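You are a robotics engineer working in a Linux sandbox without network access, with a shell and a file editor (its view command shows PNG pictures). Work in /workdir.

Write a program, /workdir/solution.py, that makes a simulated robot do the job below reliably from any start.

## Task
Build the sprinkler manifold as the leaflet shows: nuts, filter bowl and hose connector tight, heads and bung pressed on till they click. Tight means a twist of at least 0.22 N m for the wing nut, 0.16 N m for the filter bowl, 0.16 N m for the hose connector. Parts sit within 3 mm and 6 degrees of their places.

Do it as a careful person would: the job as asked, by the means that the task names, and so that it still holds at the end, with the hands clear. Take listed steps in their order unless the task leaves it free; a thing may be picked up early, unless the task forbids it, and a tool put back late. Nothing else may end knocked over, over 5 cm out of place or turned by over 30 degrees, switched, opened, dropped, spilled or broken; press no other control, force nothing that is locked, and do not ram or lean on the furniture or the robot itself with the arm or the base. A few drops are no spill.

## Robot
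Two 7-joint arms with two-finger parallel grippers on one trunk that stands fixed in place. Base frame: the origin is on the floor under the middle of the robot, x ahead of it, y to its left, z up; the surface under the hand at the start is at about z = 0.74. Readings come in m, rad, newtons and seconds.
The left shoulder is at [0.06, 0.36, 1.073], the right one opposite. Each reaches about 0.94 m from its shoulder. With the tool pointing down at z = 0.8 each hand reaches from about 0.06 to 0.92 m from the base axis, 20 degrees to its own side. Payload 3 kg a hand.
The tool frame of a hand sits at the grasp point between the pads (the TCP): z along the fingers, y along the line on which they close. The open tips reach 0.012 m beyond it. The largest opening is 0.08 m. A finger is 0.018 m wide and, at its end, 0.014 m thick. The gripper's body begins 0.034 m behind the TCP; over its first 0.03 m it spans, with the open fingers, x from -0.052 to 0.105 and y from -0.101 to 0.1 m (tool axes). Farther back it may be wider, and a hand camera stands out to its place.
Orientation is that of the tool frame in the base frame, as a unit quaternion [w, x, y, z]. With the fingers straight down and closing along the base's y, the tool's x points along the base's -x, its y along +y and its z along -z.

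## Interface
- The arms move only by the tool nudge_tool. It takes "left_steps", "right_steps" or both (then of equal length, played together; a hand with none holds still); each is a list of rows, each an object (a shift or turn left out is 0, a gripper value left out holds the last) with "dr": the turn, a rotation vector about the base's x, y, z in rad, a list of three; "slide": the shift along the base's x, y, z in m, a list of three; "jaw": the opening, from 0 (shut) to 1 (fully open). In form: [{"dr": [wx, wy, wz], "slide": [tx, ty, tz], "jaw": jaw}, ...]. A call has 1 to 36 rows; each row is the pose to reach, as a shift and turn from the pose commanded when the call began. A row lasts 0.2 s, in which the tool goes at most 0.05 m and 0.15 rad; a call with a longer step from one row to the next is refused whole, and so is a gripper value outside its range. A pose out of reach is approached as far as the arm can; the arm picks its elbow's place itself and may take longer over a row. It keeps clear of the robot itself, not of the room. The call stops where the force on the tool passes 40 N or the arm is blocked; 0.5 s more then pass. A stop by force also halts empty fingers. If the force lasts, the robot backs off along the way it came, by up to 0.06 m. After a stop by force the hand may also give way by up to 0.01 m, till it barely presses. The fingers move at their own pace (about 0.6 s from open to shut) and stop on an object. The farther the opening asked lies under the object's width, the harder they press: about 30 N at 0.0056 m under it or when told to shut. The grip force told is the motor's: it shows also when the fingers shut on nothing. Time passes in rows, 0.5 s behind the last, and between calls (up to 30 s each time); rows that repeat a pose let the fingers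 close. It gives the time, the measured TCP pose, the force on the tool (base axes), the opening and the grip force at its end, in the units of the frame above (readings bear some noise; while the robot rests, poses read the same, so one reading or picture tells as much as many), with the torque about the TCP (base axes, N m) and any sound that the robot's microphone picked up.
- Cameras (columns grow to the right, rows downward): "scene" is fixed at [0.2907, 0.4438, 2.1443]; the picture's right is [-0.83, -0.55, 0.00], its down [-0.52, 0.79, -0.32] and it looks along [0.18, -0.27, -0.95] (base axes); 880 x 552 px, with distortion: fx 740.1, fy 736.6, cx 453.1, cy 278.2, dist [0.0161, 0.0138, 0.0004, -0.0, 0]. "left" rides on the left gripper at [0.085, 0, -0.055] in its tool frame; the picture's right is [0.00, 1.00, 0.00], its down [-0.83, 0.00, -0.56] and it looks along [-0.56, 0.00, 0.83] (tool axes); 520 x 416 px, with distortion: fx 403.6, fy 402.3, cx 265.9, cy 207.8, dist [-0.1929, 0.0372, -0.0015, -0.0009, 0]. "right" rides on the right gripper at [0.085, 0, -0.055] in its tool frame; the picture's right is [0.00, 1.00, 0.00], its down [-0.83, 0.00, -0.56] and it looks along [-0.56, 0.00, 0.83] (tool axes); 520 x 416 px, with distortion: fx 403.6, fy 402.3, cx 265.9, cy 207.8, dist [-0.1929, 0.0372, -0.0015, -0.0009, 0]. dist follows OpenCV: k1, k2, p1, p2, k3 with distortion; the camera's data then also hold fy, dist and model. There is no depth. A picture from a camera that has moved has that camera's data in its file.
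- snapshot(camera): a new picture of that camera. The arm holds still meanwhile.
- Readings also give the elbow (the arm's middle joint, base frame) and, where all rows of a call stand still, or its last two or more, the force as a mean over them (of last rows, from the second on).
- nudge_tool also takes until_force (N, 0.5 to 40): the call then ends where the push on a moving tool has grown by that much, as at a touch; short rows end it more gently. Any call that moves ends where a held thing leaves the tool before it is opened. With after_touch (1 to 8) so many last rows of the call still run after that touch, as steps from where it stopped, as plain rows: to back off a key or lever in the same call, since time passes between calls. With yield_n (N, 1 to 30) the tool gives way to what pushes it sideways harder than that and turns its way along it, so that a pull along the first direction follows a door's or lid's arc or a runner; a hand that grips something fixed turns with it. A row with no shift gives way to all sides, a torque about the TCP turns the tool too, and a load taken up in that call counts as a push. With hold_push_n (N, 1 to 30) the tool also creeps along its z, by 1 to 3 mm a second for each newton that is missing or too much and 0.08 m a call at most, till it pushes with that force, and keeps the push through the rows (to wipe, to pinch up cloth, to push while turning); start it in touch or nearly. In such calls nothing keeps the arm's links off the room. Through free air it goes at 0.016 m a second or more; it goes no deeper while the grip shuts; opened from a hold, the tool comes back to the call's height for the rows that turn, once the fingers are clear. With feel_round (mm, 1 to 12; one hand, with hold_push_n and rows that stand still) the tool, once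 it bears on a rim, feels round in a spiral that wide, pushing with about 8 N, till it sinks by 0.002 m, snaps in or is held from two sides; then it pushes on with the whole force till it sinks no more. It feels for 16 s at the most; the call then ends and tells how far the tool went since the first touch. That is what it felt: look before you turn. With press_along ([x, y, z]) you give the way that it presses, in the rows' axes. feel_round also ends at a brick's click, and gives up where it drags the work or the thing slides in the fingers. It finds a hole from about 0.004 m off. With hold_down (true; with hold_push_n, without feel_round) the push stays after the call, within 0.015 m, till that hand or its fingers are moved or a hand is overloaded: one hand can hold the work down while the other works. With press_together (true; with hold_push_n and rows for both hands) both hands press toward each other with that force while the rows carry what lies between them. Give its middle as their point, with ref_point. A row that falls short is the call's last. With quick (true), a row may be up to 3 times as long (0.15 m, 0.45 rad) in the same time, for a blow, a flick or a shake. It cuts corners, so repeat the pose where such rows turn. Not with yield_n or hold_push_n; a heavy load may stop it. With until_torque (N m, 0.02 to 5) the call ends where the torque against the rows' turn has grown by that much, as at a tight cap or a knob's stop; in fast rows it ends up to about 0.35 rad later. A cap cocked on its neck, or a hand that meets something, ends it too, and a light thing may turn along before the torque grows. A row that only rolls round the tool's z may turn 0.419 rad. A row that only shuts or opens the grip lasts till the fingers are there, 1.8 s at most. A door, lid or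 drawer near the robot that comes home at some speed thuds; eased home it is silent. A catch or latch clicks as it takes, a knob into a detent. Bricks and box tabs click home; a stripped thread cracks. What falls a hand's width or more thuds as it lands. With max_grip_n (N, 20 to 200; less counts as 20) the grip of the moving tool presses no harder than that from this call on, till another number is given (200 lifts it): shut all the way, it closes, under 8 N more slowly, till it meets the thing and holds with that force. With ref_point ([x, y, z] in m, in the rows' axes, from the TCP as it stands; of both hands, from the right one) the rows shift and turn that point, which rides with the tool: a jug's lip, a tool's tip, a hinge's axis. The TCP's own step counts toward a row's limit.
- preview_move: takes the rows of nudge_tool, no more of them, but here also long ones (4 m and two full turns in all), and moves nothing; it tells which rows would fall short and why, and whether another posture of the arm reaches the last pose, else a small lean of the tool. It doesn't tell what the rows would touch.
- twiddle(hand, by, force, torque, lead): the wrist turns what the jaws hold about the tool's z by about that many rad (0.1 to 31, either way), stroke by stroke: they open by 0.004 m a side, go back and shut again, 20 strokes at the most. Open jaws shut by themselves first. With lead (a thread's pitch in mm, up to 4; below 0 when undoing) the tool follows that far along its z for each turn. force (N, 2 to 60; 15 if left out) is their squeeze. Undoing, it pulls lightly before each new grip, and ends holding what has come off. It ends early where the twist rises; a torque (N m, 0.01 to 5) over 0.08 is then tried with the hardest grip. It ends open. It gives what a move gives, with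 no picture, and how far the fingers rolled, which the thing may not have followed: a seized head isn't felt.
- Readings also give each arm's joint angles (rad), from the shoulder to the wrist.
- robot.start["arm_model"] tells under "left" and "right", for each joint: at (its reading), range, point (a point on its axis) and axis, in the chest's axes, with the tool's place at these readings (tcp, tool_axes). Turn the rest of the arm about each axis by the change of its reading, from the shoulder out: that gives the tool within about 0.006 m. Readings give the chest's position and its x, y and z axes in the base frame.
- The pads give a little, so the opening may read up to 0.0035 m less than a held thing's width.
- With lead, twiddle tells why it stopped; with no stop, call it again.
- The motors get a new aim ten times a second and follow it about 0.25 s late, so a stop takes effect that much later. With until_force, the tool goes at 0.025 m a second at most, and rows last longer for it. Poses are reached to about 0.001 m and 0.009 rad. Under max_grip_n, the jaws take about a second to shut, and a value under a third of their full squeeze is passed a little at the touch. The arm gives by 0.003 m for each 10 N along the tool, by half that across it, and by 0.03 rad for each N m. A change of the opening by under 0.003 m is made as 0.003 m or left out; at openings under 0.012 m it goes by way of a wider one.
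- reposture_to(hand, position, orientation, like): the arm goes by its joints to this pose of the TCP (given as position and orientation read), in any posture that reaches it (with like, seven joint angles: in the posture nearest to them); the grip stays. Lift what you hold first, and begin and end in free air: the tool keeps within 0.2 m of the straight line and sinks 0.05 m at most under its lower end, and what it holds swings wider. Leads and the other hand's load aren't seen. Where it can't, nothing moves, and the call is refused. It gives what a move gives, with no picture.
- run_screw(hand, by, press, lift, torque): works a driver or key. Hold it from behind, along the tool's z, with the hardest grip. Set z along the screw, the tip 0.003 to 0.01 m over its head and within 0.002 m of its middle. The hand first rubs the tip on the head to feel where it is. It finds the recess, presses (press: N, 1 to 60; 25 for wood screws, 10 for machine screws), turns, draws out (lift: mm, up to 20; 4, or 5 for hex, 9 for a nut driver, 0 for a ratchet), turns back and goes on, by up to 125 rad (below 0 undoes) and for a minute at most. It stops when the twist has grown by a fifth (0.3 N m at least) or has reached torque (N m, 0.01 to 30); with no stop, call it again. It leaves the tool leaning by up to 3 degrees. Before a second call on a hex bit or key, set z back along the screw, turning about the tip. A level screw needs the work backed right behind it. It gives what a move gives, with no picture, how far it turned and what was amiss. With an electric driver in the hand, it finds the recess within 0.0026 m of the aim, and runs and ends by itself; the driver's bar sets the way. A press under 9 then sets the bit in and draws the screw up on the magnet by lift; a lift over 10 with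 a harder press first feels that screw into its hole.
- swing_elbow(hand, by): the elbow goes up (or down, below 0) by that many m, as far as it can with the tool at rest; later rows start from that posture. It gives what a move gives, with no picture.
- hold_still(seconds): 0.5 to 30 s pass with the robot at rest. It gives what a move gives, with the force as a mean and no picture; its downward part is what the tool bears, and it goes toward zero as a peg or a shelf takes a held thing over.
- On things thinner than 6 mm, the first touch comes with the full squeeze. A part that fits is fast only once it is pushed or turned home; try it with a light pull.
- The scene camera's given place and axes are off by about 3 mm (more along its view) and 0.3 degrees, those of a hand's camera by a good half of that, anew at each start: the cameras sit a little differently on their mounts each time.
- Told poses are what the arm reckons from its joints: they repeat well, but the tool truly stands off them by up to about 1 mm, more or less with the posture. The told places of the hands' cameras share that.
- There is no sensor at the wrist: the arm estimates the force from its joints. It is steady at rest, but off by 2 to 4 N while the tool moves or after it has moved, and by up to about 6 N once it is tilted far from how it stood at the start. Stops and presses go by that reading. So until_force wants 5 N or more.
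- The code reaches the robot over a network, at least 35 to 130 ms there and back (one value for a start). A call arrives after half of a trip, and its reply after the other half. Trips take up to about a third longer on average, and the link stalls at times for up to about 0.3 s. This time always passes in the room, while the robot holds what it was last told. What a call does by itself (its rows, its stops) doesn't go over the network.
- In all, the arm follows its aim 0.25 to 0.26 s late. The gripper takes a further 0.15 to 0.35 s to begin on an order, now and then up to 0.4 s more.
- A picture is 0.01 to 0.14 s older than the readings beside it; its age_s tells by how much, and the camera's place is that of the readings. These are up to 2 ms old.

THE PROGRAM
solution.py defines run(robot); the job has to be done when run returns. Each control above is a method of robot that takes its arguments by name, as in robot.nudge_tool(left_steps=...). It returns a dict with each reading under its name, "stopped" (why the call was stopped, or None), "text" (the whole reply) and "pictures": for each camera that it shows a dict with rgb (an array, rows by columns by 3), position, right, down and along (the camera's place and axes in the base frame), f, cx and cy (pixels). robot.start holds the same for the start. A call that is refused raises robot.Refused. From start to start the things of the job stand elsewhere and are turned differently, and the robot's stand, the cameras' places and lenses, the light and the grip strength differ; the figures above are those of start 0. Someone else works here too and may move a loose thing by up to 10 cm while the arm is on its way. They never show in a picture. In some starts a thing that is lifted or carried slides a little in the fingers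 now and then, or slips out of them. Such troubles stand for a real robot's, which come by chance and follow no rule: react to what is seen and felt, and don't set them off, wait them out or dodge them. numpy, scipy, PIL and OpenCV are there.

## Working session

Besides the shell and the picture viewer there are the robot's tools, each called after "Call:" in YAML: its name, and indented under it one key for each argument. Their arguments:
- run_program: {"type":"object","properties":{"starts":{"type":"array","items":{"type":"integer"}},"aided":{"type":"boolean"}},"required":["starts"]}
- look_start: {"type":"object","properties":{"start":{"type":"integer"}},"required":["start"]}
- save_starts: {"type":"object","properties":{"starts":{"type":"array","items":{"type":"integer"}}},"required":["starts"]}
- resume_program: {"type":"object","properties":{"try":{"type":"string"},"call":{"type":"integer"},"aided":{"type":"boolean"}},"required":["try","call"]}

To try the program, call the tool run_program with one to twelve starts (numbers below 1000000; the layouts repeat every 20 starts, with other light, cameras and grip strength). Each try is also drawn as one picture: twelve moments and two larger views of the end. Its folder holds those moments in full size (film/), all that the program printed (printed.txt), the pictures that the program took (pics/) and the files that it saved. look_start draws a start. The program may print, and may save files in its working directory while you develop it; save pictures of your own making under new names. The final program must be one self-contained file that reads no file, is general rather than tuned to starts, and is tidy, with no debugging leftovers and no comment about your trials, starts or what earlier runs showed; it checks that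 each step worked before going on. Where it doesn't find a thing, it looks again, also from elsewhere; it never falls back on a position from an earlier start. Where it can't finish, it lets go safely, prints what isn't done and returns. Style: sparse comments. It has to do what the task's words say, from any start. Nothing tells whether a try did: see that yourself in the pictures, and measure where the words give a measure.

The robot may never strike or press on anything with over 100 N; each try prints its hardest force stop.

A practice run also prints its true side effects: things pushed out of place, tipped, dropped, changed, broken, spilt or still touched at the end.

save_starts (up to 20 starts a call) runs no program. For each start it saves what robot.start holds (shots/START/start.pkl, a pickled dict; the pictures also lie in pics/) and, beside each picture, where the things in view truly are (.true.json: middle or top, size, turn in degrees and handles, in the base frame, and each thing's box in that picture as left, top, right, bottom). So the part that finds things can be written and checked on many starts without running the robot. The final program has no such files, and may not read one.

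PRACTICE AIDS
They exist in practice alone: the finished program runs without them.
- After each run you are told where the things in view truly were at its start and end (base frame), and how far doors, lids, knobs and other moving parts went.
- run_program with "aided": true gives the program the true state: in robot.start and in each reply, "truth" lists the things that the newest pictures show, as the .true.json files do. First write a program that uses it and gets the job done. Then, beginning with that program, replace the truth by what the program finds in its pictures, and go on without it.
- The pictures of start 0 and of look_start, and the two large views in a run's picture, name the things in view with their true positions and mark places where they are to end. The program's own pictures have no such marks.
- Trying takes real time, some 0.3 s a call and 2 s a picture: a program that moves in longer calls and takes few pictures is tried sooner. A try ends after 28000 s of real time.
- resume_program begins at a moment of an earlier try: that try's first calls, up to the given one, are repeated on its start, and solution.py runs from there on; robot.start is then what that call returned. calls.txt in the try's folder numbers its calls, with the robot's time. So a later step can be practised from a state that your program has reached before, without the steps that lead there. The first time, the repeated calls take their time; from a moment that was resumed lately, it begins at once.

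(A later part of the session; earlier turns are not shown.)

```bash
cd /workdir && sed -n 1,300p src/i_job.py
```

```text
# ---------------------------------------------------------------- the job

class Job:
    def __init__(self, robot):
        self.robot, self.bench = robot, Bench()
        self.arms = [Arm(robot, side) for side in ("left", "right")]

    def planner(self, part, *absent):
        return Planner(self.bench, self.arms, part, absent)

    # ---- moving and looking

    def travel(self, arm, goal, opening=None):
        for other in self.arms:
            if other is not arm:
                self.park(other)
        self.cross(arm, goal, opening)

    def cross(self, arm, goal, opening=None):
        things = self.bench.obstacles(*arm.load)
        stations = route(arm, goal, things, arm.opening if opening is None else opening)
        if opening is not None and stations[0][2] > arm.at[2] + 0.005 and arm.at[2] < MAT_Z + 0.2:
            arm.move(stations[0])
        arm.move(*stations, jaw=opening, step=0.03 if arm.part else 0.045)

    def park(self, arm):
        if not arm.parked:
            self.cross(arm, stance([0.5, 0.48 * arm.sign, 1.1], 0))
            arm.parked = True

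    def look(self, arm):
        picture = self.robot.snapshot(camera=arm.side)["pictures"][arm.side]
        shot = Shot(picture, arm.mount, fingers(arm.pose, arm.opening))
        self.keep(arm, picture)  #DEV
        return self.bench.see(arm.side, shot)

    def look_down(self, arm, point, distance, yaw):
        for pitch in (-10, 0, 10, 20, 30):
            s = stance(point, yaw, pitch)
            s[:3] -= tool_axes(s) @ (CAMERA_AT + distance * CAMERA_ALONG)
            if arm.postures(s[None])[0][0] < 1:
                break
        if self.bench.slab.pose:
            self.travel(arm, s, 0.08)
        else:
            arm.move(s)
        return self.look(arm)

    def look_at(self, thing, yaws, **options):
        view = viewpoint(self.arms, thing, self.bench.obstacles(thing), yaws, **options)
        if not view:
            raise Trouble(f"no view of the {thing.name}")
        self.travel(*view, 0.08)
        return self.look(view[0])

    def overview(self, arm, places=((0.17, -0.04), (0.4, -0.03))):
        frame = self.bench.frame
        return [self.look_down(arm, frame([-arm.sign * u, v, 0]), 0.44, frame.yaw + 90) for u, v in places]

    def begin(self):
        bench = self.bench
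        for distance, spread in ((0.55, 0.2), (0.62, 0.12), (0.5, 0.3)):
            shots = [self.look_down(arm, [0.68, spread * arm.sign, MAT_Z], distance, -12 * arm.sign) for arm in self.arms]
            bench.find([bench.slab], shots)
            if bench.slab.pose:
                bench.frame = bench.slab.pose
                bench.find([bench.pipe], [bench.see(arm.side, shot) for arm, shot in zip(self.arms, shots)])
                if bench.pipe.pose:
                    break
        else:
            raise Trouble("the slab and the pipe were not found")
        shots = []
        for arm in self.arms[::-1]:
            self.calibrate(arm)
            shots += self.overview(arm)
        bench.find([bench.block], shots)
        self.survey(shots)

    def calibrate(self, arm):
        bench = self.bench
        middle = bench.frame([-0.03 * arm.sign, -0.14, 0.175])
        middle[:2] -= unit(middle - arm.shoulder)[:2] * max(0, norm((middle - arm.shoulder)[:2]) - 0.76)
        for _ in range(3):
            shots = []
            for yaw in (-70, 70, 0):
                self.travel(arm, stance(middle, yaw * arm.sign))
                shots.append(self.look(arm))
            for thing in (bench.slab, bench.pipe):
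                thing.pose = refit(thing, shots, bench.things(thing), 4, 1.5, (14, 6, 3))[0].pose
            mount, score = calibrate(shots, [bench.pipe, bench.slab], [], Pose())
            note(" calib", arm.side, mount.p * 1000, score)  #DEV
            if score > 0.4:
                arm.mount, bench.frame = mount, bench.slab.pose
                return
            bench.pipe.pose = None
            self.search([bench.pipe])
        raise Trouble(f"the {arm.side} camera could not be checked")

    def survey(self, shots=None):
        """Looks the whole mat over and finds anew what is not where it was."""
        bench = self.bench
        shots = shots or [shot for arm in sorted(self.arms, key=lambda arm: arm.parked) for shot in self.overview(arm)]
        for part in bench.astray(shots):
            part.pose = None
        bench.find(bench.loose(), shots)
        note(" survey: missing", [p.name for p in bench.loose() if not p.pose], "weak", [(p.name, round(float(p.score), 2)) for p in bench.loose() if p.pose and getattr(p, "score", 1) < 0.62])  #DEV

    def search(self, wanted):
        for places in (((0.17, -0.04), (0.4, -0.03)), ((0.02, -0.1), (0.25, -0.15)), ((0.05, 0.05), (0.3, 0.12), (0.52, 0))):
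            shots = [shot for arm in sorted(self.arms, key=lambda arm: arm.parked) for shot in self.overview(arm, places)]
            self.survey(shots)
            if all(thing.pose for thing in wanted):
                return
        raise Trouble(f"the {wanted[0].name} was not found")

    def inspect(self, part):
        """Makes sure from close by where a loose part is and how it lies."""
        bench, ahead = self.bench, self.bench.frame.yaw + 90
        if not part.pose:
            self.search([part])
        options = dict(distances=(0.3, 0.36, 0.42)) if part.shape.radius > 0.05 else {}
        shots = [self.look_at(part, ahead + side * np.array([35, 15, 60, 85]), **options) for side in (1, -1)]
        guesses = bench.guesses(part, shots, part.centre)
        note(" inspect", part.name, [(round(float(s), 2), round(g.pose.tilt), round(g.pose.yaw), (bench.frame.inverse()(g.centre) * 1000).round().tolist()) for s, g in guesses[:2]])  #DEV
        guesses = [guess for score, guess in guesses if score > max(0.52, guesses[0][0] - 0.1)]
        if not guesses:
            part.pose = None
            raise Trouble(f"the {part.name} is not where it was")
        part.pose = min(guesses, key=lambda guess: norm(guess.centre - part.centre)).pose
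        if bench.astray(shots) or bench.strangers(shots, part.centre):
            self.survey()
            if not part.pose:
                raise Trouble(f"the {part.name} was moved")

    def track(self, arm, shots):
        """Follows the slab, and the pipe on it, which may have shifted a little."""
        bench = self.bench
        lead = bench.pipe if bench.pipe.mounted else bench.slab
        others = bench.things(lead, *arm.load) + arm.load
        flat = lead.at(Pose([*lead.pose.p[:2], MAT_Z + SLAB_TOP * MM * (lead is bench.pipe)], lead.pose.R))
        for slide, reach in ((1.5, (10, 4, 3)), (6, (40, 12, 4, 3))):
            twists = np.vstack([freedom((slide, slide, 0), (0, 0, slide / 3)), freedom((0, 0, 0.5 * (lead is bench.pipe)))])
            pose, score = fit(flat, shots, twists, others, reach)
            if score > 0.4:
                break
        if score < 0.35:
            raise Trouble(f"the {lead.name} is not where it was")
        change = Pose(pose.p, about_z(pose.yaw - lead.pose.yaw)) * Pose(-lead.pose.p)
        if norm(pose.p - lead.pose.p) > MM or score < 0.5: note("  track", score, (pose.p - lead.pose.p) * 1000, pose.yaw - lead.pose.yaw)  #DEV
        for thing in (bench.slab, *(part for part in bench.parts if part.mounted)):
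            thing.pose = change * thing.pose

    # ---- picking and placing

    def pick(self, part, move):
        grasp, arm, bench = move.grasp, move.grasp.arm, self.bench
        note(" move", part.name, arm.side, *["%d/%d" % (s[3], round(s[4:] @ level(s[3])[:2])) for s in (grasp.stance, move.place)], move.merit, move.final, round(move.landing.tilt))  #DEV
        self.travel(arm, moved(grasp.stance, (0.04 + part.shape.height * (part.pose.tilt < 1) - grasp.point[2] * (part.pose.tilt < 1)) * UP), grasp.width + 9 * MM)
        shot = self.look(arm)
        others = bench.things(part)
        seen, score = refit(part, [shot], others, 1, 2, (12, 4, 3), 0.6)
        note("  hover", score, shot.shows(seen, others), (seen.centre - part.centre) * 1000)  #DEV
        if score < 0.3 or shot.shows(seen, others)[0] < 0.15 or norm(seen.centre - part.centre) > 0.006:
            raise Trouble(f"the {part.name} is not where it was")
        s = moved(grasp.stance, seen.pose(grasp.point) - part.pose(grasp.point))
        s = reaching(seen.pose(grasp.point), tool_pose(s).inverse()(seen.pose(grasp.point)),
                     s[3] + wrap(seen.pose.yaw - part.pose.yaw), s[4:] @ level(s[3])[:2])
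        part.pose = seen.pose
        arm.move(np.r_[s[:2], arm.at[2], s[3:]])
        if arm.move(s, step=0.005, until_force=11) and arm.at[2] > s[2] + 0.002:
            raise Trouble(f"the hand met something over the {part.name}")
        if part.toppled:
            arm.rise(-0.006, step=0.001, until_force=6)
        arm.touching = True
        soft = part.shape is GROMMET and not grasp.endwise
        arm.jaws(26 * MM if soft else 0, max_grip_n=22 if part.shape is SCREEN else 45)
        if not -0.0045 - 0.003 * soft < arm.opening - grasp.width < 0.003:
            raise Trouble(f"the {part.name} is not in the grip ({arm.opening / MM:.1f} mm)")
        hold = arm.pose.inverse() * part.pose
        hold = hold.shifted([0, -hold(grasp.point)[1], 0])
        grasp.shape = part.shape.squeezed(hold.R[1], arm.opening / grasp.width) if soft else part.shape
        held, grasp.score = refit(part.at(arm.pose * hold, grasp.shape), [self.look(arm)], others, 0.5, 0.3, (6, 3, 3), 0.3)
        part.pose = held.pose
        arm.part, arm.hold, arm.grasp, arm.touching = part, arm.pose.inverse() * part.pose, grasp, False
        note("  picked", grasp.score, arm.opening * 1000, (arm.hold.p - grasp.hold.p) * 1000)  #DEV

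    def check_hold(self, arm, shot):
        """Sees whether the held part has slid in the fingers."""
        part, = arm.load
        others = self.bench.things(part)
        steady = fit(part, [shot], freedom((0.4, 0.4, 0.3), (0.2, 0.4, 0.2), arm.pose.R), others, (3, 3))
        loose = freedom((3, 0, 3), (0, 5, 0), arm.pose.R)
        slid = fit(part, [shot], np.vstack([loose, freedom((0, 0.4, 0), (0, 0, 0), arm.pose.R)]), others, (20, 8, 3, 3))
        pose, score = slid if steady[1] < min(slid[1] - 0.08, arm.grasp.score - 0.1) else steady
        note("  hold", steady[1], (steady[0].p - part.pose.p) @ arm.pose.R * 1000, slid[1], (slid[0].p - part.pose.p) @ arm.pose.R * 1000, np.degrees(rotvec(slid[0].R @ part.pose.R.T) @ arm.pose.R)[1], shot.shows(part.at(pose), others))  #DEV
        if score < 0.35 or shot.shows(part.at(pose), others)[0] < 0.12:
            raise Trouble(f"the {part.name} does not sit right in the hand")
        arm.hold = arm.pose.inverse() * pose

    def set_down(self, arm, place):
        part = arm.part
        self.travel(arm, moved(place, 0.014 * UP))
        touched = arm.move(moved(place, -0.008 * UP), step=0.0015, until_force=6)
        pose = arm.pose * arm.hold
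        note("  set down", touched, (part.at(pose).bottom - MAT_Z) * 1000)  #DEV
        arm.let_go(arm.grasp.width + 7 * MM)
        part.pose = settled(part.at(pose)).pose
        arm.rise(0.04)

    def over_seat(self, arm, height):
        """The stance that holds the part upright, its foot at a height over its seat."""
        goal, held = self.bench.goal(arm.part), arm.pose * arm.hold
        right = np.cross(held.axis, UP) if held.tilt > 1.5 else np.zeros(3)
        if arm.part.shape is PIPE:
            right = right + np.radians(wrap(goal.yaw - held.yaw)) * UP
        R = turn(right) @ (arm.pose.R if right.any() else tool_axes(arm.at))
        point = [0, LUG_Y * MM, 0] if arm.part.shape is PIPE else np.zeros(3)
        return stance_of(Pose(goal(point) + height * UP - R @ arm.hold(point), R), arm.at[3])

    def sight(self, part, shot, load):
        """Looks closely at the stud or the riser that a part goes onto."""
        bench = self.bench
        if part.shape is NUT:
            stud = Thing("stud", STUD, bench.goal(part))
            pose, score = fit(stud, [shot], freedom((0.7, 0.7, 0)), bench.things(bench.slab, part) + load)
            note("  stud", score, (pose.p - stud.pose.p) * 1000)  #DEV
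            bench.slab.pose = bench.slab.pose.shifted((pose.p - stud.pose.p) * (score > 0.4))
        elif part.shape is HEAD:
            riser = bench.under(part)
            lean = freedom(spin=(1.5, 1.5, 0))
            lean[:, :3] = np.cross(lean[:, 3:], riser.centre - riser.pose([0, 0, 0.012]))
            pose, score = fit(riser, [shot], lean, bench.things(riser, part) + load, (12, 4, 3))
            note("  riser", score, pose.axis * 57.3)  #DEV
            riser.pose = pose if score > 0.3 else riser.pose

    def aim(self, arm, height):
        """Looks from a little higher up and returns the stance that holds the part at a height over its seat."""
        for _ in range(4):
            shot = self.look(arm)
            self.check_hold(arm, shot)
            self.track(arm, [shot])
            self.sight(arm.part, shot, arm.load)
            s = self.over_seat(arm, height)
            if norm((s - arm.at)[:2]) < 0.004 and norm((s - arm.at)[3:]) < 3:
                return s
            arm.move(moved(s, 0.008 * UP), step=0.004)
        raise Trouble(f"the {arm.part.name} does not line up")

    def insert(self, arm, place):
        part, bench = arm.part, self.bench
        rim = part.rim - part.seat[2]
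        forces = [7] + [force for force in (13, 20, 27, 34) if force <= part.push and part.shape is not GROMMET]
        self.travel(arm, moved(place, (rim + 0.012) * UP))
        for offset in SEARCH:
            start = self.aim(arm, rim + 0.004)
            start = moved(start, about_z(start[3]) @ np.r_[offset, 0] * MM)
            arm.move(moved(start, 0.008 * UP), start, step=0.004)
            arm.touching, arm.at[:2] = True, arm.pose.p[:2]
            arm.move(start)
            for force in forces:
                way = 0.012 if part.shape is GROMMET else rim + 0.01 + force * 0.0006
                arm.move(moved(start, -way * UP), step=0.001, until_force=force)
                sunk = bench.goal(part).p[2] + rim - (arm.pose * arm.hold).p[2]
                note("  push", force, "%.1f/%.0f" % (sunk * 1000, rim * 1000), (arm.pose.p - start[:3])[:2] * 1000, offset if any(offset) else "")  #DEV
                if arm.snapped or sunk < (force - 8) * 0.00018 - 0.002 * (force < 8):
                    break
            if sunk > 0.0025 + 0.0015 * (len(forces) > 1) or part.shape is BOWL:
                break
            arm.rise(0.012 + sunk, step=0.004)
            arm.touching = False
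        else:
            raise Trouble(f"the {part.name} does not go in")
        part.pose, part.mounted, part.clicked = arm.pose * arm.hold, True, arm.snapped
        arm.let_go(arm.grasp.width + 6 * MM)
        arm.rise(0.035)
        return arm

    def choose(self, part):
        """Among parts that are alike, gives this one the place of the handiest."""
        kin = [other for other in self.bench.loose() if other.pose and other.shape is part.shape and other.colour == part.colour]
        if len(kin) > 1:
            moves = [self.planner(other).next_move(other.pose, False) for other in kin]
            kin = [kin[np.argmax([move.merit if move else -np.inf for move in moves])]]
        for other in kin:
            part.pose, other.pose = other.pose, part.pose

    def bring(self, part):
        """Takes a part to its seat, setting it down on the way where it has to be turned or handed over."""
        self.choose(part)
        for _ in range(8):
            self.inspect(part)
            for may_shift in (False, True) if part.shape is NUT and part.pose.tilt > 1 else (True,):
                plan = partial(Planner.next_move, pose=part.pose, may_shift=may_shift)
                move = plan(self.planner(part))
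                if move or self.make_room(part, plan):
                    break
            else:
                raise Trouble(f"there is no room to handle the {part.name}")
            if move:
                self.pick(part, move)
```

```bash
cd /workdir && sed -n 301,520p src/i_job.py; cat src/z_dev.py; cat rp.py pv.py cp.py last.sh ed.py; ls runs
```

```text
                if move.final:
                    return self.insert(move.grasp.arm, move.place)
                self.set_down(move.grasp.arm, move.place)
        raise Trouble(f"the {part.name} could not be brought to its place")

    def make_room(self, part, plan, *absent):
        """Moves aside a loose part that stands in the way of a plan, if there is one."""
        places = np.array([part.centre, self.bench.goal(part).p])
        others = [other for other in self.bench.loose() if other.pose and other is not part]
        others.sort(key=lambda other: norm(other.centre - places).min() + 0.05 * (other.pose.tilt > 1))

        def helpful(other, group):
            for move in islice(self.planner(other).clearings(places), 6):
                if plan(Planner(self.bench, self.arms, part, (*group, *absent), [settled(other.at(move.landing))])):
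                    return move

        enough = []
        for group in (group for count in (1, 2, 3) for group in combinations(others[:5], count)):
            if not any(fewer < set(group) for fewer in enough) and plan(self.planner(part, *group, *absent)):
                enough.append(set(group))
                for other in (other for other in group if helpful(other, group)):
                    self.inspect(other)
                    move = helpful(other, group)
                    if move:
                        self.pick(other, move)
                        self.set_down(move.grasp.arm, move.place)
                        return True
        return False

    def with_room(self, part, plan, *absent):
        for _ in range(4):
            found = plan(self.planner(part, *absent))
            if found:
                return found
            if not self.make_room(part, plan, *absent):
                break
        raise Trouble(f"there is no room to fasten the {part.name}")

    # ---- fastening

    def height_of(self, part, arm):
        """Looks how far a mounted part stands over its seat."""
        bench = self.bench
        shot = self.look(arm)
        if part is not bench.pipe:
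            self.track(arm, [shot])
        goal, others = bench.goal(part), bench.things(part)
        yaws = part.pose.yaw + np.arange(0, 180, 20) if part.shape is NUT else [goal.yaw]
        play, spin = (1, 0.5) if part.shape is PIPE else (0.3, 6 * (part.shape is NUT))
        twists = np.vstack([freedom((0, 0, 2), (0, 0, spin)), freedom((play, play, 0))])
        foot = goal.p
        fits = [fit(part.at(Pose(foot + lift * MM * UP, about_z(yaw))), [shot], twists, others, (9, 3, 3))
                for lift in (0, 3, 6, 10) for yaw in yaws]
        pose, score = max(fits, key=lambda pair: pair[1])
        colour = shot.shows(part.at(pose), others)[0]
        note("  seen", score, colour, (pose.p - foot) * 1000, pose.yaw, "t", arm.reply["t"])  #DEV
        if score < 0.4 or colour < 0.15:
            part.pose, part.mounted = None, False
            raise Trouble(f"the {part.name} is not in its place")
        above = pose.p[2] - foot[2]
        part.pose = pose.shifted(-above * UP * (above < 1.8 * MM))
        return above

    def press(self, part):
        arm, s = self.with_room(part, Planner.pressing)
        s[:2] += (part.pose([0, 0, part.shape.height]) - self.bench.goal(part).p)[:2] * (part.shape.height > 0.03 or part.shape is HEAD)
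        above = max(0.0, part.pose.p[2] - self.bench.goal(part).p[2])
        self.travel(arm, moved(s, (above + 0.004) * UP), 0)
        arm.touching = True
        arm.move(moved(s, -0.026 * UP), step=0.001, until_force=part.push)
        note("  pressed", (arm.pose.p[2] - s[2]) * 1000)  #DEV
        part.clicked |= arm.snapped
        arm.touching = False
        arm.rise(0.035)
        arm.jaws(0.04)
        return arm

    def screw(self, part):
        arm, stances, first, last, width = self.with_room(part, Planner.gripping_stroke)
        opening = width + 7 * MM
        note(" screw", arm.side, stances.keywords, first, last)  #DEV
        self.travel(arm, moved(stances(first), 0.04 * UP), opening)
        self.track(arm, [self.look(arm)])
        shift = self.bench.goal(part).p - tool_pose(stances(first))(stances.args[1])
        shift[2] = 0
        if arm.move(moved(stances(first), shift), step=0.005, until_force=11):
            raise Trouble(f"the hand met something at the {part.name}")
        turned = stops = 0
        while stops < 2 and turned < 6 * 360:
            arm.touching = True
            arm.jaws(0, max_grip_n=32)
            if abs(arm.opening - width) > 0.004:
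                raise Trouble(f"the {part.name} is not in the grip")
            yaws = np.linspace(first, last, int((first - last) / (3 if stops else 6)) + 2)[1:]
            stopped = arm.move(*moved(stances(yaws), shift), until_torque=0.4)
            stops = stops + 1 if stopped and (not stops or first - arm.at[3] < 35) else int(stopped)
            turned += first - arm.at[3]
            if stopped or turned > 700: note("  turned", turned, stopped, arm.torque[2], arm.force, arm.opening * 1000)  #DEV
            arm.let_go(opening)
            if stops < 2:
                arm.move(*moved(stances(np.linspace(arm.at[3], first, int((first - arm.at[3]) / 7) + 2)), shift))
        arm.rise(0.04)
        if stops < 2:
            raise Trouble(f"the {part.name} does not come tight")
        return arm

    def spin(self, part):
        """Runs a wing nut down between the finger tips, half a turn at a time."""
        arm, stances, first, last = self.with_room(part, Planner.fork_stroke, self.bench.slab, self.bench.pipe)
        note(" spin", arm.side, stances.keywords, first, last)  #DEV
        middle = (first + last) / 2
        self.travel(arm, moved(stances(middle), 0.035 * UP), 0.04)
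        above = self.height_of(part, arm)
        shift = self.bench.goal(part).p - tool_pose(stances(middle))([0, 0, 10 * MM])
        shift[2] = 0
        arm.jaws(FORK_GAP)
        wings, stops, tight_at = part.pose.yaw + 90, 0, None
        for _ in range(30):
            yaw = first - (first - wings) % 180
            yaw += 180 * (yaw < last + 40)
            s = moved(stances(yaw), shift)
            arm.move(moved(np.r_[s[:3], arm.at[3], s[4:]], (above + 0.013) * UP))
            arm.roll(yaw)
            arm.move(moved(s, (above + 0.002) * UP), step=0.004, until_force=7) or arm.move(moved(s, -0.004 * UP), step=0.001, until_force=6)
            touch = arm.pose.p[2] - s[2]
            if touch > above + 0.004:
                arm.rise(0.025)
                arm.jaws(0.04)
                raise Trouble(f"the fingers did not find the {part.name}'s wings")
            arm.touching, above = True, touch
            s[2] += touch + 0.3 * MM
            while stops < 2 and arm.at[3] > last + 1:
                stopped = arm.move(np.r_[s[:3], last, s[4:]], angle=3 if stops else 7.4, until_torque=0.4)
                note("  fork", yaw, touch * 1000, arm.at[3], stopped, arm.torque @ arm.pose.axis, arm.force)  #DEV
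                stops = stops + 1 if stopped and (not stops or abs(wrap(arm.at[3] - tight_at, 180)) < 20) else int(stopped)
                tight_at = arm.at[3]
                arm.move(np.r_[s[:3], arm.at[3] + (24 if stopped else 17), s[4:]])
                if not stopped:
                    break
            wings = arm.at[3]
            arm.touching = False
            if stops == 2:
                arm.rise(0.035)
                arm.jaws(0.04)
                return arm
        arm.rise(0.035)
        raise Trouble(f"the {part.name} does not come tight")

    def fasten(self, part, arm):
        if part.shape is NUT:
            arm = self.spin(part)
        elif part.shape in (BOWL, CONNECTOR):
            self.height_of(part, arm)
            arm = self.screw(part)
        elif part.push and (self.height_of(part, arm) > 1.2 * MM or part.shape is GROMMET
                            or (part.shape in (BUNG, HEAD) and not part.clicked)):
            arm = self.press(part)
        elif part.push:
            return
        if self.height_of(part, arm) > 1.8 * MM:
            raise Trouble(f"the {part.name} is not right down")

    def recover(self):
        """Frees the hands; a held part is put on the mat."""
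        for arm in self.arms:
            part, touching = arm.part, arm.touching
            if part and "left the tool" not in arm.stopped and arm.opening > 0.008:
                arm.touching = False
                arm.rise(0.03)
                grasp = replace(arm.grasp, hold=arm.hold)
                planner = self.planner(part)
                for spot in planner.spots(arm.pose.p):
                    move = planner.setting_down([grasp], spot, part.pose.tilt) or planner.setting_down([grasp], spot, 0)
                    if move:
                        self.set_down(arm, move.place)
                        break
            elif part:
                part.pose = None
            if arm.part or touching:
                arm.let_go(arm.opening + 0.008)
            if not arm.parked:
                arm.rise(0.03)

    def mount(self, part):
        arm = None
        for _ in range(6):
            try:
                if not part.mounted:
                    arm = self.bring(part)
                elif not arm:
                    self.look_at(part, self.bench.frame.yaw + 90 + np.array([0, 30, -30, 60, -60]))
                    arm = next(arm for arm in self.arms if not arm.parked)
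                self.fasten(part, arm)
                return True
            except Trouble as trouble:
                print(trouble)
                note("!!", trouble, "call", self.robot.n)  #DEV
                arm = None
                self.recover()
        return False


def run(robot):
    job = Job(robot)
    job = dev_hook(job)  #DEV
    try:
        if not job.bench.slab.pose:  #DEV
            job.begin()  #DEVINDENT
        for part in job.bench.parts:
            if part.done: continue  #DEV
            job.checkpoint(part)  #DEV
            if not job.mount(part):
                break
            part.done = True
    except (Trouble, robot.Refused) as trouble:
        print(trouble)
    for arm in job.arms:
        job.park(arm)
    print("not done:", [part.name for part in job.bench.parts if not part.done])


import os, pickle, json, sys, time  #DEVFILE
CFG = json.load(open('/workdir/cfg.json'))
LOG = open('log.txt', 'w')


class Counted:
    def __init__(self, robot):
        self.robot, self.n = robot, 0
        self.start, self.Refused = robot.start, robot.Refused

    def __getattr__(self, name):
        def call(**k):
            self.n += 1
            return getattr(self.robot, name)(**k)
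        return call


def plain(v):
    return ('Pose', v.p, v.R) if isinstance(v, Pose) else v


def unplain(v):
    return Pose(*v[1:]) if isinstance(v, tuple) and len(v) == 3 and isinstance(v[0], str) and v[0] == 'Pose' else v


def state_of(job):
    b = job.bench
    pack = lambda o, skip: {k: plain(v) for k, v in o.__dict__.items() if k not in skip}
    return dict(n=job.robot.n, frame=plain(b.frame), tints=dict(b.tints), things=[pack(t, ('shape',)) for t in (b.slab, b.block, *b.parts)],
                arms=[dict(pack(a, ('robot', 'part', 'reply', 'grasp')), held=a.part and a.part.name, g=a.part and (a.grasp.stance, a.grasp.point, a.grasp.width, a.grasp.score), t=a.reply['t']) for a in job.arms])


def restore(bench, arms, S):
    bench.frame, bench.tints = unplain(S['frame']), S['tints']
    for t, d in zip((bench.slab, bench.block, *bench.parts), S['things']):
        t.__dict__.update({k: unplain(v) for k, v in d.items() if k in ('pose', 'mounted', 'done', 'clicked', 'score')})
    for a, d in zip(arms, S['arms']):
        a.__dict__.update({k: unplain(v) for k, v in d.items()})
        a.part = next((p for p in bench.parts if p.name == d['held']), None); a.reply = {'t': d['t']}
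        if a.part:
            g = d.get('g') or (a.at, np.array([0, 0, a.part.grip[0]]), a.part.grip[1], 0.7)
            a.grasp = Grasp(a, g[0], a.hold, g[1], g[2], 0, a.part.shape.squeezed(a.hold.R[1], a.opening / .029) if a.part.shape is GROMMET else a.part.shape, g[3])


def checkpoint(job, part):
    note('==', part.name, 'call', job.robot.n, 't', max(a.reply['t'] for a in job.arms), 'cpu', round(time.process_time()))
    pickle.dump(state_of(job), open('cp_%d.pkl' % job.robot.n, 'wb'))
    if part.name == CFG.get('stop'): raise Trouble('dev stop')


def keep(job, arm, picture):
    LOG.write('[%d]' % job.robot.n)
    job.pics = getattr(job, 'pics', 0) + 1
    pickle.dump((job.pics, arm.side, {k: v for k, v in picture.items() if k != 'rgb'}, state_of(job)), open('shots.pkl', 'ab'))


Job.checkpoint, Job.keep = checkpoint, keep
_Job = Job
_init = Job.__init__


def init(self, robot):
    robot = Counted(robot)
    if 'arm_model' in robot.start and not CFG.get('resume'):
        return _init(self, robot)
    S = pickle.load(open(CFG['resume'], 'rb'))
    self.robot, self.bench, self.arms = robot, Bench(), [object.__new__(Arm) for _ in range(2)]
    restore(self.bench, self.arms, S); robot.n = S['n']
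    for a in self.arms: a.robot = robot


Job.__init__ = init


def dev_hook(job):
    if CFG.get('exp'):
        exec(compile(open('/workdir/' + CFG['exp']).read(), 'exp', 'exec'), globals())
        if not experiment(job):
            for p in job.bench.parts: p.done = True
    return job
"""./py rp.py RUN calls [thing] [crop] : overlay + classes for pictures of a run"""
from vis import *
import sys, os
_src=open('src/z_dev.py').read()
exec(_src[_src.index('def plain'):_src.index('def checkpoint')])
def rundir(r): return sorted(glob.glob('runs/%s*'%r))[0] if '_' not in r else 'runs/'+r
def records(r):
    d=rundir(r); out={}
    with open(d+'/shots.pkl','rb') as f:
        while True:
            try: n,side,pic,S=pickle.load(f)
            except EOFError: break
            out[S['n']]=(d,side,pic,S)
    F=[f for f in sorted(glob.glob(d+'/pics/*.png'),key=lambda f:int(f.split('/')[-1].split('_')[0])) if '/000_' not in f]
    for k,f in zip(list(out)[::-1],F[::-1]): out[k][3]['file']=f
    return out
def picfile(rec):
    d,side,pic,S=rec
    return S['file']
def world(rec):
    d,side,pic,S=rec
    B=Bench(); A=[object.__new__(Arm) for _ in range(2)]; restore(B,A,S); arm=A[side=='right']
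    p=dict(pic); p['rgb']=cv2.imread(picfile(rec))[:,:,::-1]
    shot=B.see(side,Shot(p,arm.mount,fingers(arm.pose,arm.opening)))
    return B,A,arm,shot
if __name__=='__main__':
    R=records(sys.argv[1])
    if len(sys.argv)<3: print({k:v[1][0] for k,v in R.items()}); sys.exit()
    ims=[];lab=[]
    mode=sys.argv[5] if len(sys.argv)>5 else 'oc'
    for k in [int(a) for a in sys.argv[2].split(',')]:
        B,A,arm,shot=world(R[k])
        things=[t for t in B.things(*arm.load) if t.name!='leaflet']+arm.load
        crop=int(sys.argv[4]) if len(sys.argv)>4 and sys.argv[4]!='0' else None
        if len(sys.argv)>3 and sys.argv[3]: things.sort(key=lambda t:t.name!=sys.argv[3])
        sc=max(1,round(200/crop)) if crop else 1
        def cut(im):
            im=cv2.resize(im[::-1,::-1],None,fx=sc,fy=sc,interpolation=cv2.INTER_NEAREST)
            if crop:
                c=(shot.project(things[0].centre)*sc).astype(int); h=crop*sc
                im=cv2.copyMakeBorder(im,2*h,2*h,2*h,2*h,cv2.BORDER_CONSTANT); c=c.clip(-h,np.array(shot.size)*sc+h)+2*h; im=im[c[1]-h:c[1]+h,c[0]-h:c[0]+h]
            return im[::-1,::-1].copy()
        if 'r' in mode: ims.append(cut(shot.rgb[::-1,::-1,::-1])); lab.append(str(k))
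        if 'o' in mode: ims.append(overlay(shot,things,scale=sc,crop=crop,gamma=0.7)); lab.append(str(k))
        if 'c' in mode: ims.append(cut(classes(shot))); lab.append(str(k))
    mont(ims,'v/a.png',min(len(ims),4 if ims[0].shape[1]<450 else 3) if len(ims)!=4 or ims[0].shape[1]<450 else 2,1,lab)
"""./py pv.py thing crop mode RUN:call,call RUN:call ... """
import sys,subprocess,cv2
from dev import mont
ims=[]
for a in sys.argv[4:]:
    r,c=a.split(':')
    for k in c.split(','):
        subprocess.run(['./py','rp.py',r if '_' not in r else r.replace('_','_start'),k,*sys.argv[1:4]],check=True); ims.append(cv2.imread('v/a.png'))
mont(ims,'v/a.png',max(1,1700//ims[0].shape[1]),1,['']*len(ims))
"""./py cp.py RUN call : checkpoint file from a snapshot record"""
from rp import *
d,_,_,S=records(sys.argv[1])[int(sys.argv[2])]
pickle.dump(S,open('%s/cp_%s.pkl'%(d,sys.argv[2]),'wb')); print(d)
#!/bin/bash
# ./last.sh [run] : log of the newest (or given) run
cd /workdir; d=$(ls -d runs/$1* | tail -1); echo $d $(date +%H:%M); cut -c1-${W:-170} $d/log.txt
def sub(p,a,b):
    p='src/'+p if '/' not in p else p
    s=open(p).read(); assert s.count(a)==1,(p,s.count(a),a); open(p,'w').write(s.replace(a,b))
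def span(p,a,b,new):
    p='src/'+p if '/' not in p else p
    s=open(p).read(); i=s.index(a); j=s.index(b,i) if b else len(s); open(p,'w').write(s[:i]+new+s[j:])
003_start3
004_start3
005_start3
006_start20
006_start29
007_start20
007_start29
008_start21
008_start22
008_start24
008_start25
008_start27
008_start31
008_start32
008_start35
008_start37
008_start38
009_start3
010_start3
011_start3
012_start3
013_start3
014_start3
015_start3
016_start3
017_start3
018_start3
019_start3
020_start3
021_start3
022_start3
023_start3
024_start3
025_start3
026_start3
027_start3
028_start3
029_start3
030_start3
031_start3
032_start3
033_start3
034_start3
035_start3
036_start3
037_start40
037_start41
037_start42
037_start47
037_start49
037_start51
037_start54
037_start57
```

```bash
cd /workdir && nproc && free -m && cat x3.py && W=150 ./last.sh 037_start40
```

```text
2
               total        used        free      shared  buff/cache   available
Mem:            3984         327        3652          13         227        3657
Swap:              0           0           0
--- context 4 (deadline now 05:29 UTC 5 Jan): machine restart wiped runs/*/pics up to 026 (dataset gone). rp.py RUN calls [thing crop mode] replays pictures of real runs
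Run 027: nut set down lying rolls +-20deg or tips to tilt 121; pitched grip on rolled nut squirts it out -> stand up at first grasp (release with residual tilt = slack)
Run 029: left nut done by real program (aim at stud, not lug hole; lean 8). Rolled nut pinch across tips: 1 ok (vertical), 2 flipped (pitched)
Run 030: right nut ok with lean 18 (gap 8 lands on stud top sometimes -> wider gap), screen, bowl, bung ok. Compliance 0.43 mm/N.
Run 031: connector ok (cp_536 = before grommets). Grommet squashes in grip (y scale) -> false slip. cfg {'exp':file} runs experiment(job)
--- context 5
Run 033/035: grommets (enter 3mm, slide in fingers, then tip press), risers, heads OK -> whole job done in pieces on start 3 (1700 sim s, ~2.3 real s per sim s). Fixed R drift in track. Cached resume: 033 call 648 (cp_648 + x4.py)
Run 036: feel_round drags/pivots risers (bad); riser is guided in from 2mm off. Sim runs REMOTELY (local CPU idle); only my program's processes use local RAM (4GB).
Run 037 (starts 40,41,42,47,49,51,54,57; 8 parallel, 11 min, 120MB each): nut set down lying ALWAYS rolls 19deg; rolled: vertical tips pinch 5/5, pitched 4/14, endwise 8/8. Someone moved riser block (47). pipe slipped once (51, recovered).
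def experiment(job):
    B=job.bench; job.begin(); job.checkpoint(B.pipe); job.mount(B.pipe); B.pipe.done=True
    p=B.parts[1]; job.checkpoint(p); job.choose(p)
    rng=np.random.default_rng(int(B.frame.p[0]*1e5)); W=list(rng.permutation([0,10,20,33]))
    for k in range(6):
        try:
            job.inspect(p)
            note('STATE',k,round(p.pose.tilt),round(np.degrees(np.arcsin(p.pose.R[2,1]))))
            if p.pose.tilt<1: break
            P=job.planner(p); G=[g for g in P.grasps(p.pose)]
            want=[0,10,0,*W][k]
            G.sort(key=lambda g:100*(g.endwise!=(k==2))+abs(g.stance[4:]@level(g.stance[3])[:2]-want)-3*g.merit)
            m=next(m for g in G for sp in P.spots(B.frame([0,-0.13,0]))[:5] for m in [P.setting_down([g],sp,121 if k==5 else 90,B.frame.yaw-90)] if m)
            job.pick(p,m); arm=m.grasp.arm
            if k==2 and m.grasp.endwise and not p.toppled:
                c=m.landing([0,0,.0095]); pitch=m.place[4:]@level(m.place[3])[:2]
                m.place=max((reaching(c,m.grasp.hold([0,0,.0095]),m.place[3],pitch+b) for b in (-16,16)),key=lambda s:tool_pose(s)(finger_skin(.02))[:,2].min())
            job.travel(arm,moved(m.place,0.014*UP)); job.check_hold(arm,job.look(arm))
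            job.set_down(arm,m.place)
        except (Trouble,StopIteration) as t:
            note('!!',repr(t)); job.recover()
    try:
        job.inspect(p); note('STATE',6,round(p.pose.tilt),round(np.degrees(np.arcsin(p.pose.R[2,1]))))
        job.choose=lambda p:None
        arm=job.bring(p); job.height_of(p,arm)
    except Trouble as t: note('!!',t)
    raise SystemExit
runs/037_start40 00:19
[2][4][7][9][11] calib right [ 0.12  0.47 -1.2 ] 0.67
[14][16][19][21][23] calib left [ 1.14 -1.34  0.49] 0.68
[26][28] survey: missing [] weak []
== pipe call 28 t 52.4 cpu 21
[30][32] inspect pipe [(0.74, 0, -96, [1.0, -148.0, 23.0])]
 move pipe right -6/0 -6/0 8.01 True 0
[35]  hover 0.69 [0.81 0.68] [-0.08 -0.42  0.12]
[39]  picked 0.63 28.8 [-0.53  0.25  0.17]
[41]  hold 0.66 [-0.02  0.15  0.04] 0.66 [-0.04  0.12  0.21] 0.34 [0.84 0.43]
  push 7 21.7/22 [0.58 0.07] 
[47]  seen 0.65 0.84 [-0.14 -0.39 -0.27] -96.54 t 107.4
== left wing nut call 47 t 107.4 cpu 25
[50][52] inspect left wing nut [(0.77, 90, -141, [-355.0, -162.0, 7.0])]
  strangers [[-254.39  -97.75   10.  ]]
[55][57][60][62] survey: missing [] weak []
STATE 0 90 0
 move left wing nut left 38/-10 -6/-10 7.08 False 90
[65]  hover 0.69 [0.77 1.  ] [-0.91  0.45 -0.09]
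[69]  picked 0.61 32.5 [-0.27  0.2  -0.66]
[71]  hold 0.62 [-0.18 -0.06 -0.16] 0.62 [-0.02 -0.04 -0.24] 0.82 [0.82 0.84]
  set down True 0.06
[77][79] inspect left wing nut [(0.83, 90, -189, [3.0, -120.0, 7.0])]
  strangers [[ -84.66 -186.54   10.  ]
 [ -88.53 -124.76   10.  ]]
[82][84][87][89] survey: missing [] weak []
STATE 1 90 -19
 move left wing nut right -9/10 -6/10 5.63 False 90
[91]  hover 0.75 [0.94 1.  ] [-0.63 -0.18 -0.27]
!! Trouble('the left wing nut is not in the grip (13.0 mm)')
[100][102] inspect left wing nut [(0.73, 0, -230, [-5.0, -105.0, 9.0])]
STATE 2 0 0
[104][106] inspect left wing nut [(0.74, 0, -230, [-5.0, -105.0, 9.0])]
STATE 6 0 0
[108][110] inspect left wing nut [(0.72, 0, -230, [-5.0, -105.0, 9.0])]
 move left wing nut right -49/10 0/10 5.07 True 0
[112]  hover 0.76 [0.56 1.  ] [-0.6  -0.04 -0.11]
[116]  picked 0.71 32.5 [ 0.04  0.16 -0.44]
[118]  hold 0.8 [ 0.14 -0.29  0.09] 0.8 [ 0.52 -0.29 -0.11] 0.59 [0.56 0.79]
  stud 0.83 [-0.24  0.12  0.  ]
  push 7 1.2/16 [0.12 0.3 ] 
[123]  hold 0.81 [-0.09  0.04 -0.07] 0.81 [ 0.29  0.03 -0.4 ] -0.04 [0.56 0.79]
  stud 0.8 [-0.01  0.03  0.  ]
  push 7 0.3/16 [0.02 0.52] [1.2 0. ]
[128]  hold 0.79 [0.06 0.25 0.02] 0.79 [ 0.6   0.25 -0.35] 0.41 [0.56 0.79]
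  stud 0.83 [ 0.08 -0.05  0.  ]
  push 7 10.4/16 [ 0.02 -0.29] [-1.2  0. ]
[134]  seen 0.82 0.57 [0.02 0.07 5.04] -180.1 t 253.9
```

```bash
cd /workdir && W=150 ./last.sh 037_start42 | grep -v "^\[[0-9]*\] *$" | tail -45; W=150 ./last.sh 037_start54 | tail -42
```

```text
runs/037_start42 00:19
[2][4][7][9][11] calib right [-0.06  1.    1.41] 0.67
[14][16][19][21][23] calib left [-0.88  0.19  2.56] 0.72
[26][28] survey: missing [] weak []
== pipe call 28 t 56.0 cpu 23
[30][32] inspect pipe [(0.72, 0, -267, [46.0, -170.0, 23.0])]
 move pipe right 183/0 5/0 7.37 True 0
[35]  hover 0.63 [0.84 0.67] [-0.35 -0.37 -0.09]
[39]  picked 0.51 28.9 [-0.22  0.36  0.17]
[41]  hold 0.65 [-0.07 -0.31  0.09] 0.65 [-0.18 -0.33  0.27] 0.07 [0.82 0.42]
  push 7 22.6/22 [0.17 0.68] 
[47]  seen 0.62 0.86 [-0.31  0.43 -1.82] -84.95 t 114.2
== left wing nut call 47 t 114.2 cpu 26
[50][52] inspect left wing nut [(0.75, 90, -140, [16.0, -96.0, 7.0])]
STATE 0 90 0
 move left wing nut right 40/0 5/0 6.84 False 90
[54]  hover 0.67 [0.83 1.  ] [ 0.44 -0.61 -0.05]
[58]  picked 0.62 32.6 [-0.21 -0.13  0.12]
[60]  hold 0.7 [-0.14  0.12 -0.11] 0.7 [-0.22  0.12 -0.09] 0.01 [0.92 0.84]
  set down True -0.56
[66][68] inspect left wing nut [(0.75, 90, -176, [-2.0, -120.0, 7.0])]
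STATE 1 90 18
 move left wing nut right 4/10 5/10 5.95 False 90
[70]  hover 0.68 [0.88 1.  ] [-0.48 -0.51 -0.28]
!! Trouble('the left wing nut is not in the grip (13.3 mm)')
[79][81] inspect left wing nut [(0.7, 0, 39, [6.0, -106.0, 9.0])]
STATE 2 0 0
[83][85] inspect left wing nut [(0.71, 0, 39, [6.0, -106.0, 9.0])]
STATE 6 0 0
[87][89] inspect left wing nut [(0.68, 0, 40, [6.0, -106.0, 9.0])]
 move left wing nut right 39/0 15/0 7.29 True 0
[91]  hover 0.65 [0.57 1.  ] [ 0.14 -0.81 -0.13]
[95]  picked 0.6 32.6 [-0.02  0.06  0.26]
[97]  hold 0.81 [ 0.12 -0.1   0.09] 0.81 [ 0.21 -0.1   0.03] -0.11 [0.44 0.84]
  stud 0.84 [ 0.19 -0.26  0.  ]
  push 7 0.3/16 [0.02 0.27] 
[102]  hold 0.79 [-0.11 -0.   -0.1 ] 0.81 [ 0.26 -0.01 -0.21] 1.64 [0.42 0.84]
  stud 0.83 [ 0.05 -0.06  0.  ]
  push 7 0.2/16 [0.61 0.08] [1.2 0. ]
[107]  hold 0.73 [-0.   -0.09 -0.03] 0.77 [ 0.57 -0.09 -0.1 ] 2.93 [0.4  0.84]
  stud 0.87 [ 0.02 -0.04  0.  ]
  push 7 9.5/16 [ 0.07 -0.1 ] [-1.2  0. ]
[113]  seen 0.82 0.43 [0.1  0.11 5.2 ] 14.35 t 219.0
[75]  picked 0.74 31.5 [-0.53 -0.02 -0.9 ]
[77]  hold 0.82 [-0.01  0.21 -0.02] 0.82 [ 0.08  0.22 -0.17] -0.46 [0.88 0.88]
  set down True -0.14
[83][85] inspect left wing nut [(0.77, 90, -181, [-0.0, -119.0, 7.0])]
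STATE 2 90 19
 move left wing nut right 88/0 88/0 4.55 False 90
[87]  hover 0.63 [0.91 1.  ] [-0.18  0.03  0.  ]
[92]  picked 0.78 17.9 [-0.17  0.27 -0.83]
[94]  hold 0.7 [-0.25 -0.06 -0.23] 0.68 [ 0.18 -0.06 -0.59] -0.15 [0.75 0.72]
  set down True -0.12
[101][103] inspect left wing nut [(0.78, 90, -178, [-8.0, -125.0, 7.0])]
STATE 3 90 19
 move left wing nut right 2/20 -1/20 5.17 False 90
[105]  hover 0.73 [0.63 1.  ] [-0.34  0.27 -0.18]
!! Trouble('the left wing nut is not in the grip (6.1 mm)')
[114][116] inspect left wing nut [(0.72, 0, 49, [-2.0, -103.0, 10.0])]
STATE 4 0 0
[118][120] inspect left wing nut [(0.73, 0, 49, [-2.0, -103.0, 10.0])]
STATE 6 0 0
[122][124] inspect left wing nut [(0.72, 0, 49, [-2.0, -103.0, 10.0])]
 move left wing nut left 48/10 0/10 5.79 True 0
[127]  hover 0.68 [0.49 1.  ] [-0.46  0.63  0.07]
[131]  picked 0.61 32.7 [0.22 0.08 0.48]
[133]  hold 0.77 [0.31 0.12 0.22] 0.78 [0.46 0.11 0.19] 0.1 [0.41 0.84]
  stud 0.82 [ 0.42 -0.15  0.  ]
  push 7 1.4/16 [ 0.63 -0.61] 
[138]  hold 0.76 [ 0.16 -0.07  0.09] 0.78 [ 0.74 -0.08 -0.08] 1.76 [0.42 0.84]
  stud 0.88 [0.16 0.   0.  ]
  push 7 1.8/16 [0.19 0.15] [1.2 0. ]
[143]  hold 0.6 [-0.18 -0.19 -0.17] 0.77 [ 1.11 -0.18 -0.48] 4.95 [0.64 0.84]
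  stud 0.84 [ 0.13 -0.03  0.  ]
  push 7 -0.2/16 [ 0.1  -0.81] [-1.2  0. ]
[148]  hold 0.61 [-0.19  0.19 -0.17] 0.78 [ 1.2   0.2  -0.26] 6.1 [0.64 0.84]
  stud 0.83 [0.03 0.05 0.  ]
  push 7 0.8/16 [-0.19 -0.33] [2.4 0. ]
[153]  hold 0.61 [-0.06  0.03 -0.09] 0.71 [ 1.16  0.04 -0.49] 3.97 [0.65 0.84]
  stud 0.83 [0.02 0.02 0.  ]
  push 7 -0.4/16 [-0.58 -0.27] [-2.4  0. ]
[158]  hold 0.54 [-0.17  0.21 -0.16] 0.77 [ 1.25  0.24 -0.32] 6.14 [0.67 0.84]
  stud 0.82 [ 0.01 -0.09  0.  ]
  push 7 9.8/16 [-0.11 -0.68] [0.  1.2]
[164]  seen 0.86 0.47 [-0.1   0.11  5.47] 0.7 t 303.9
```

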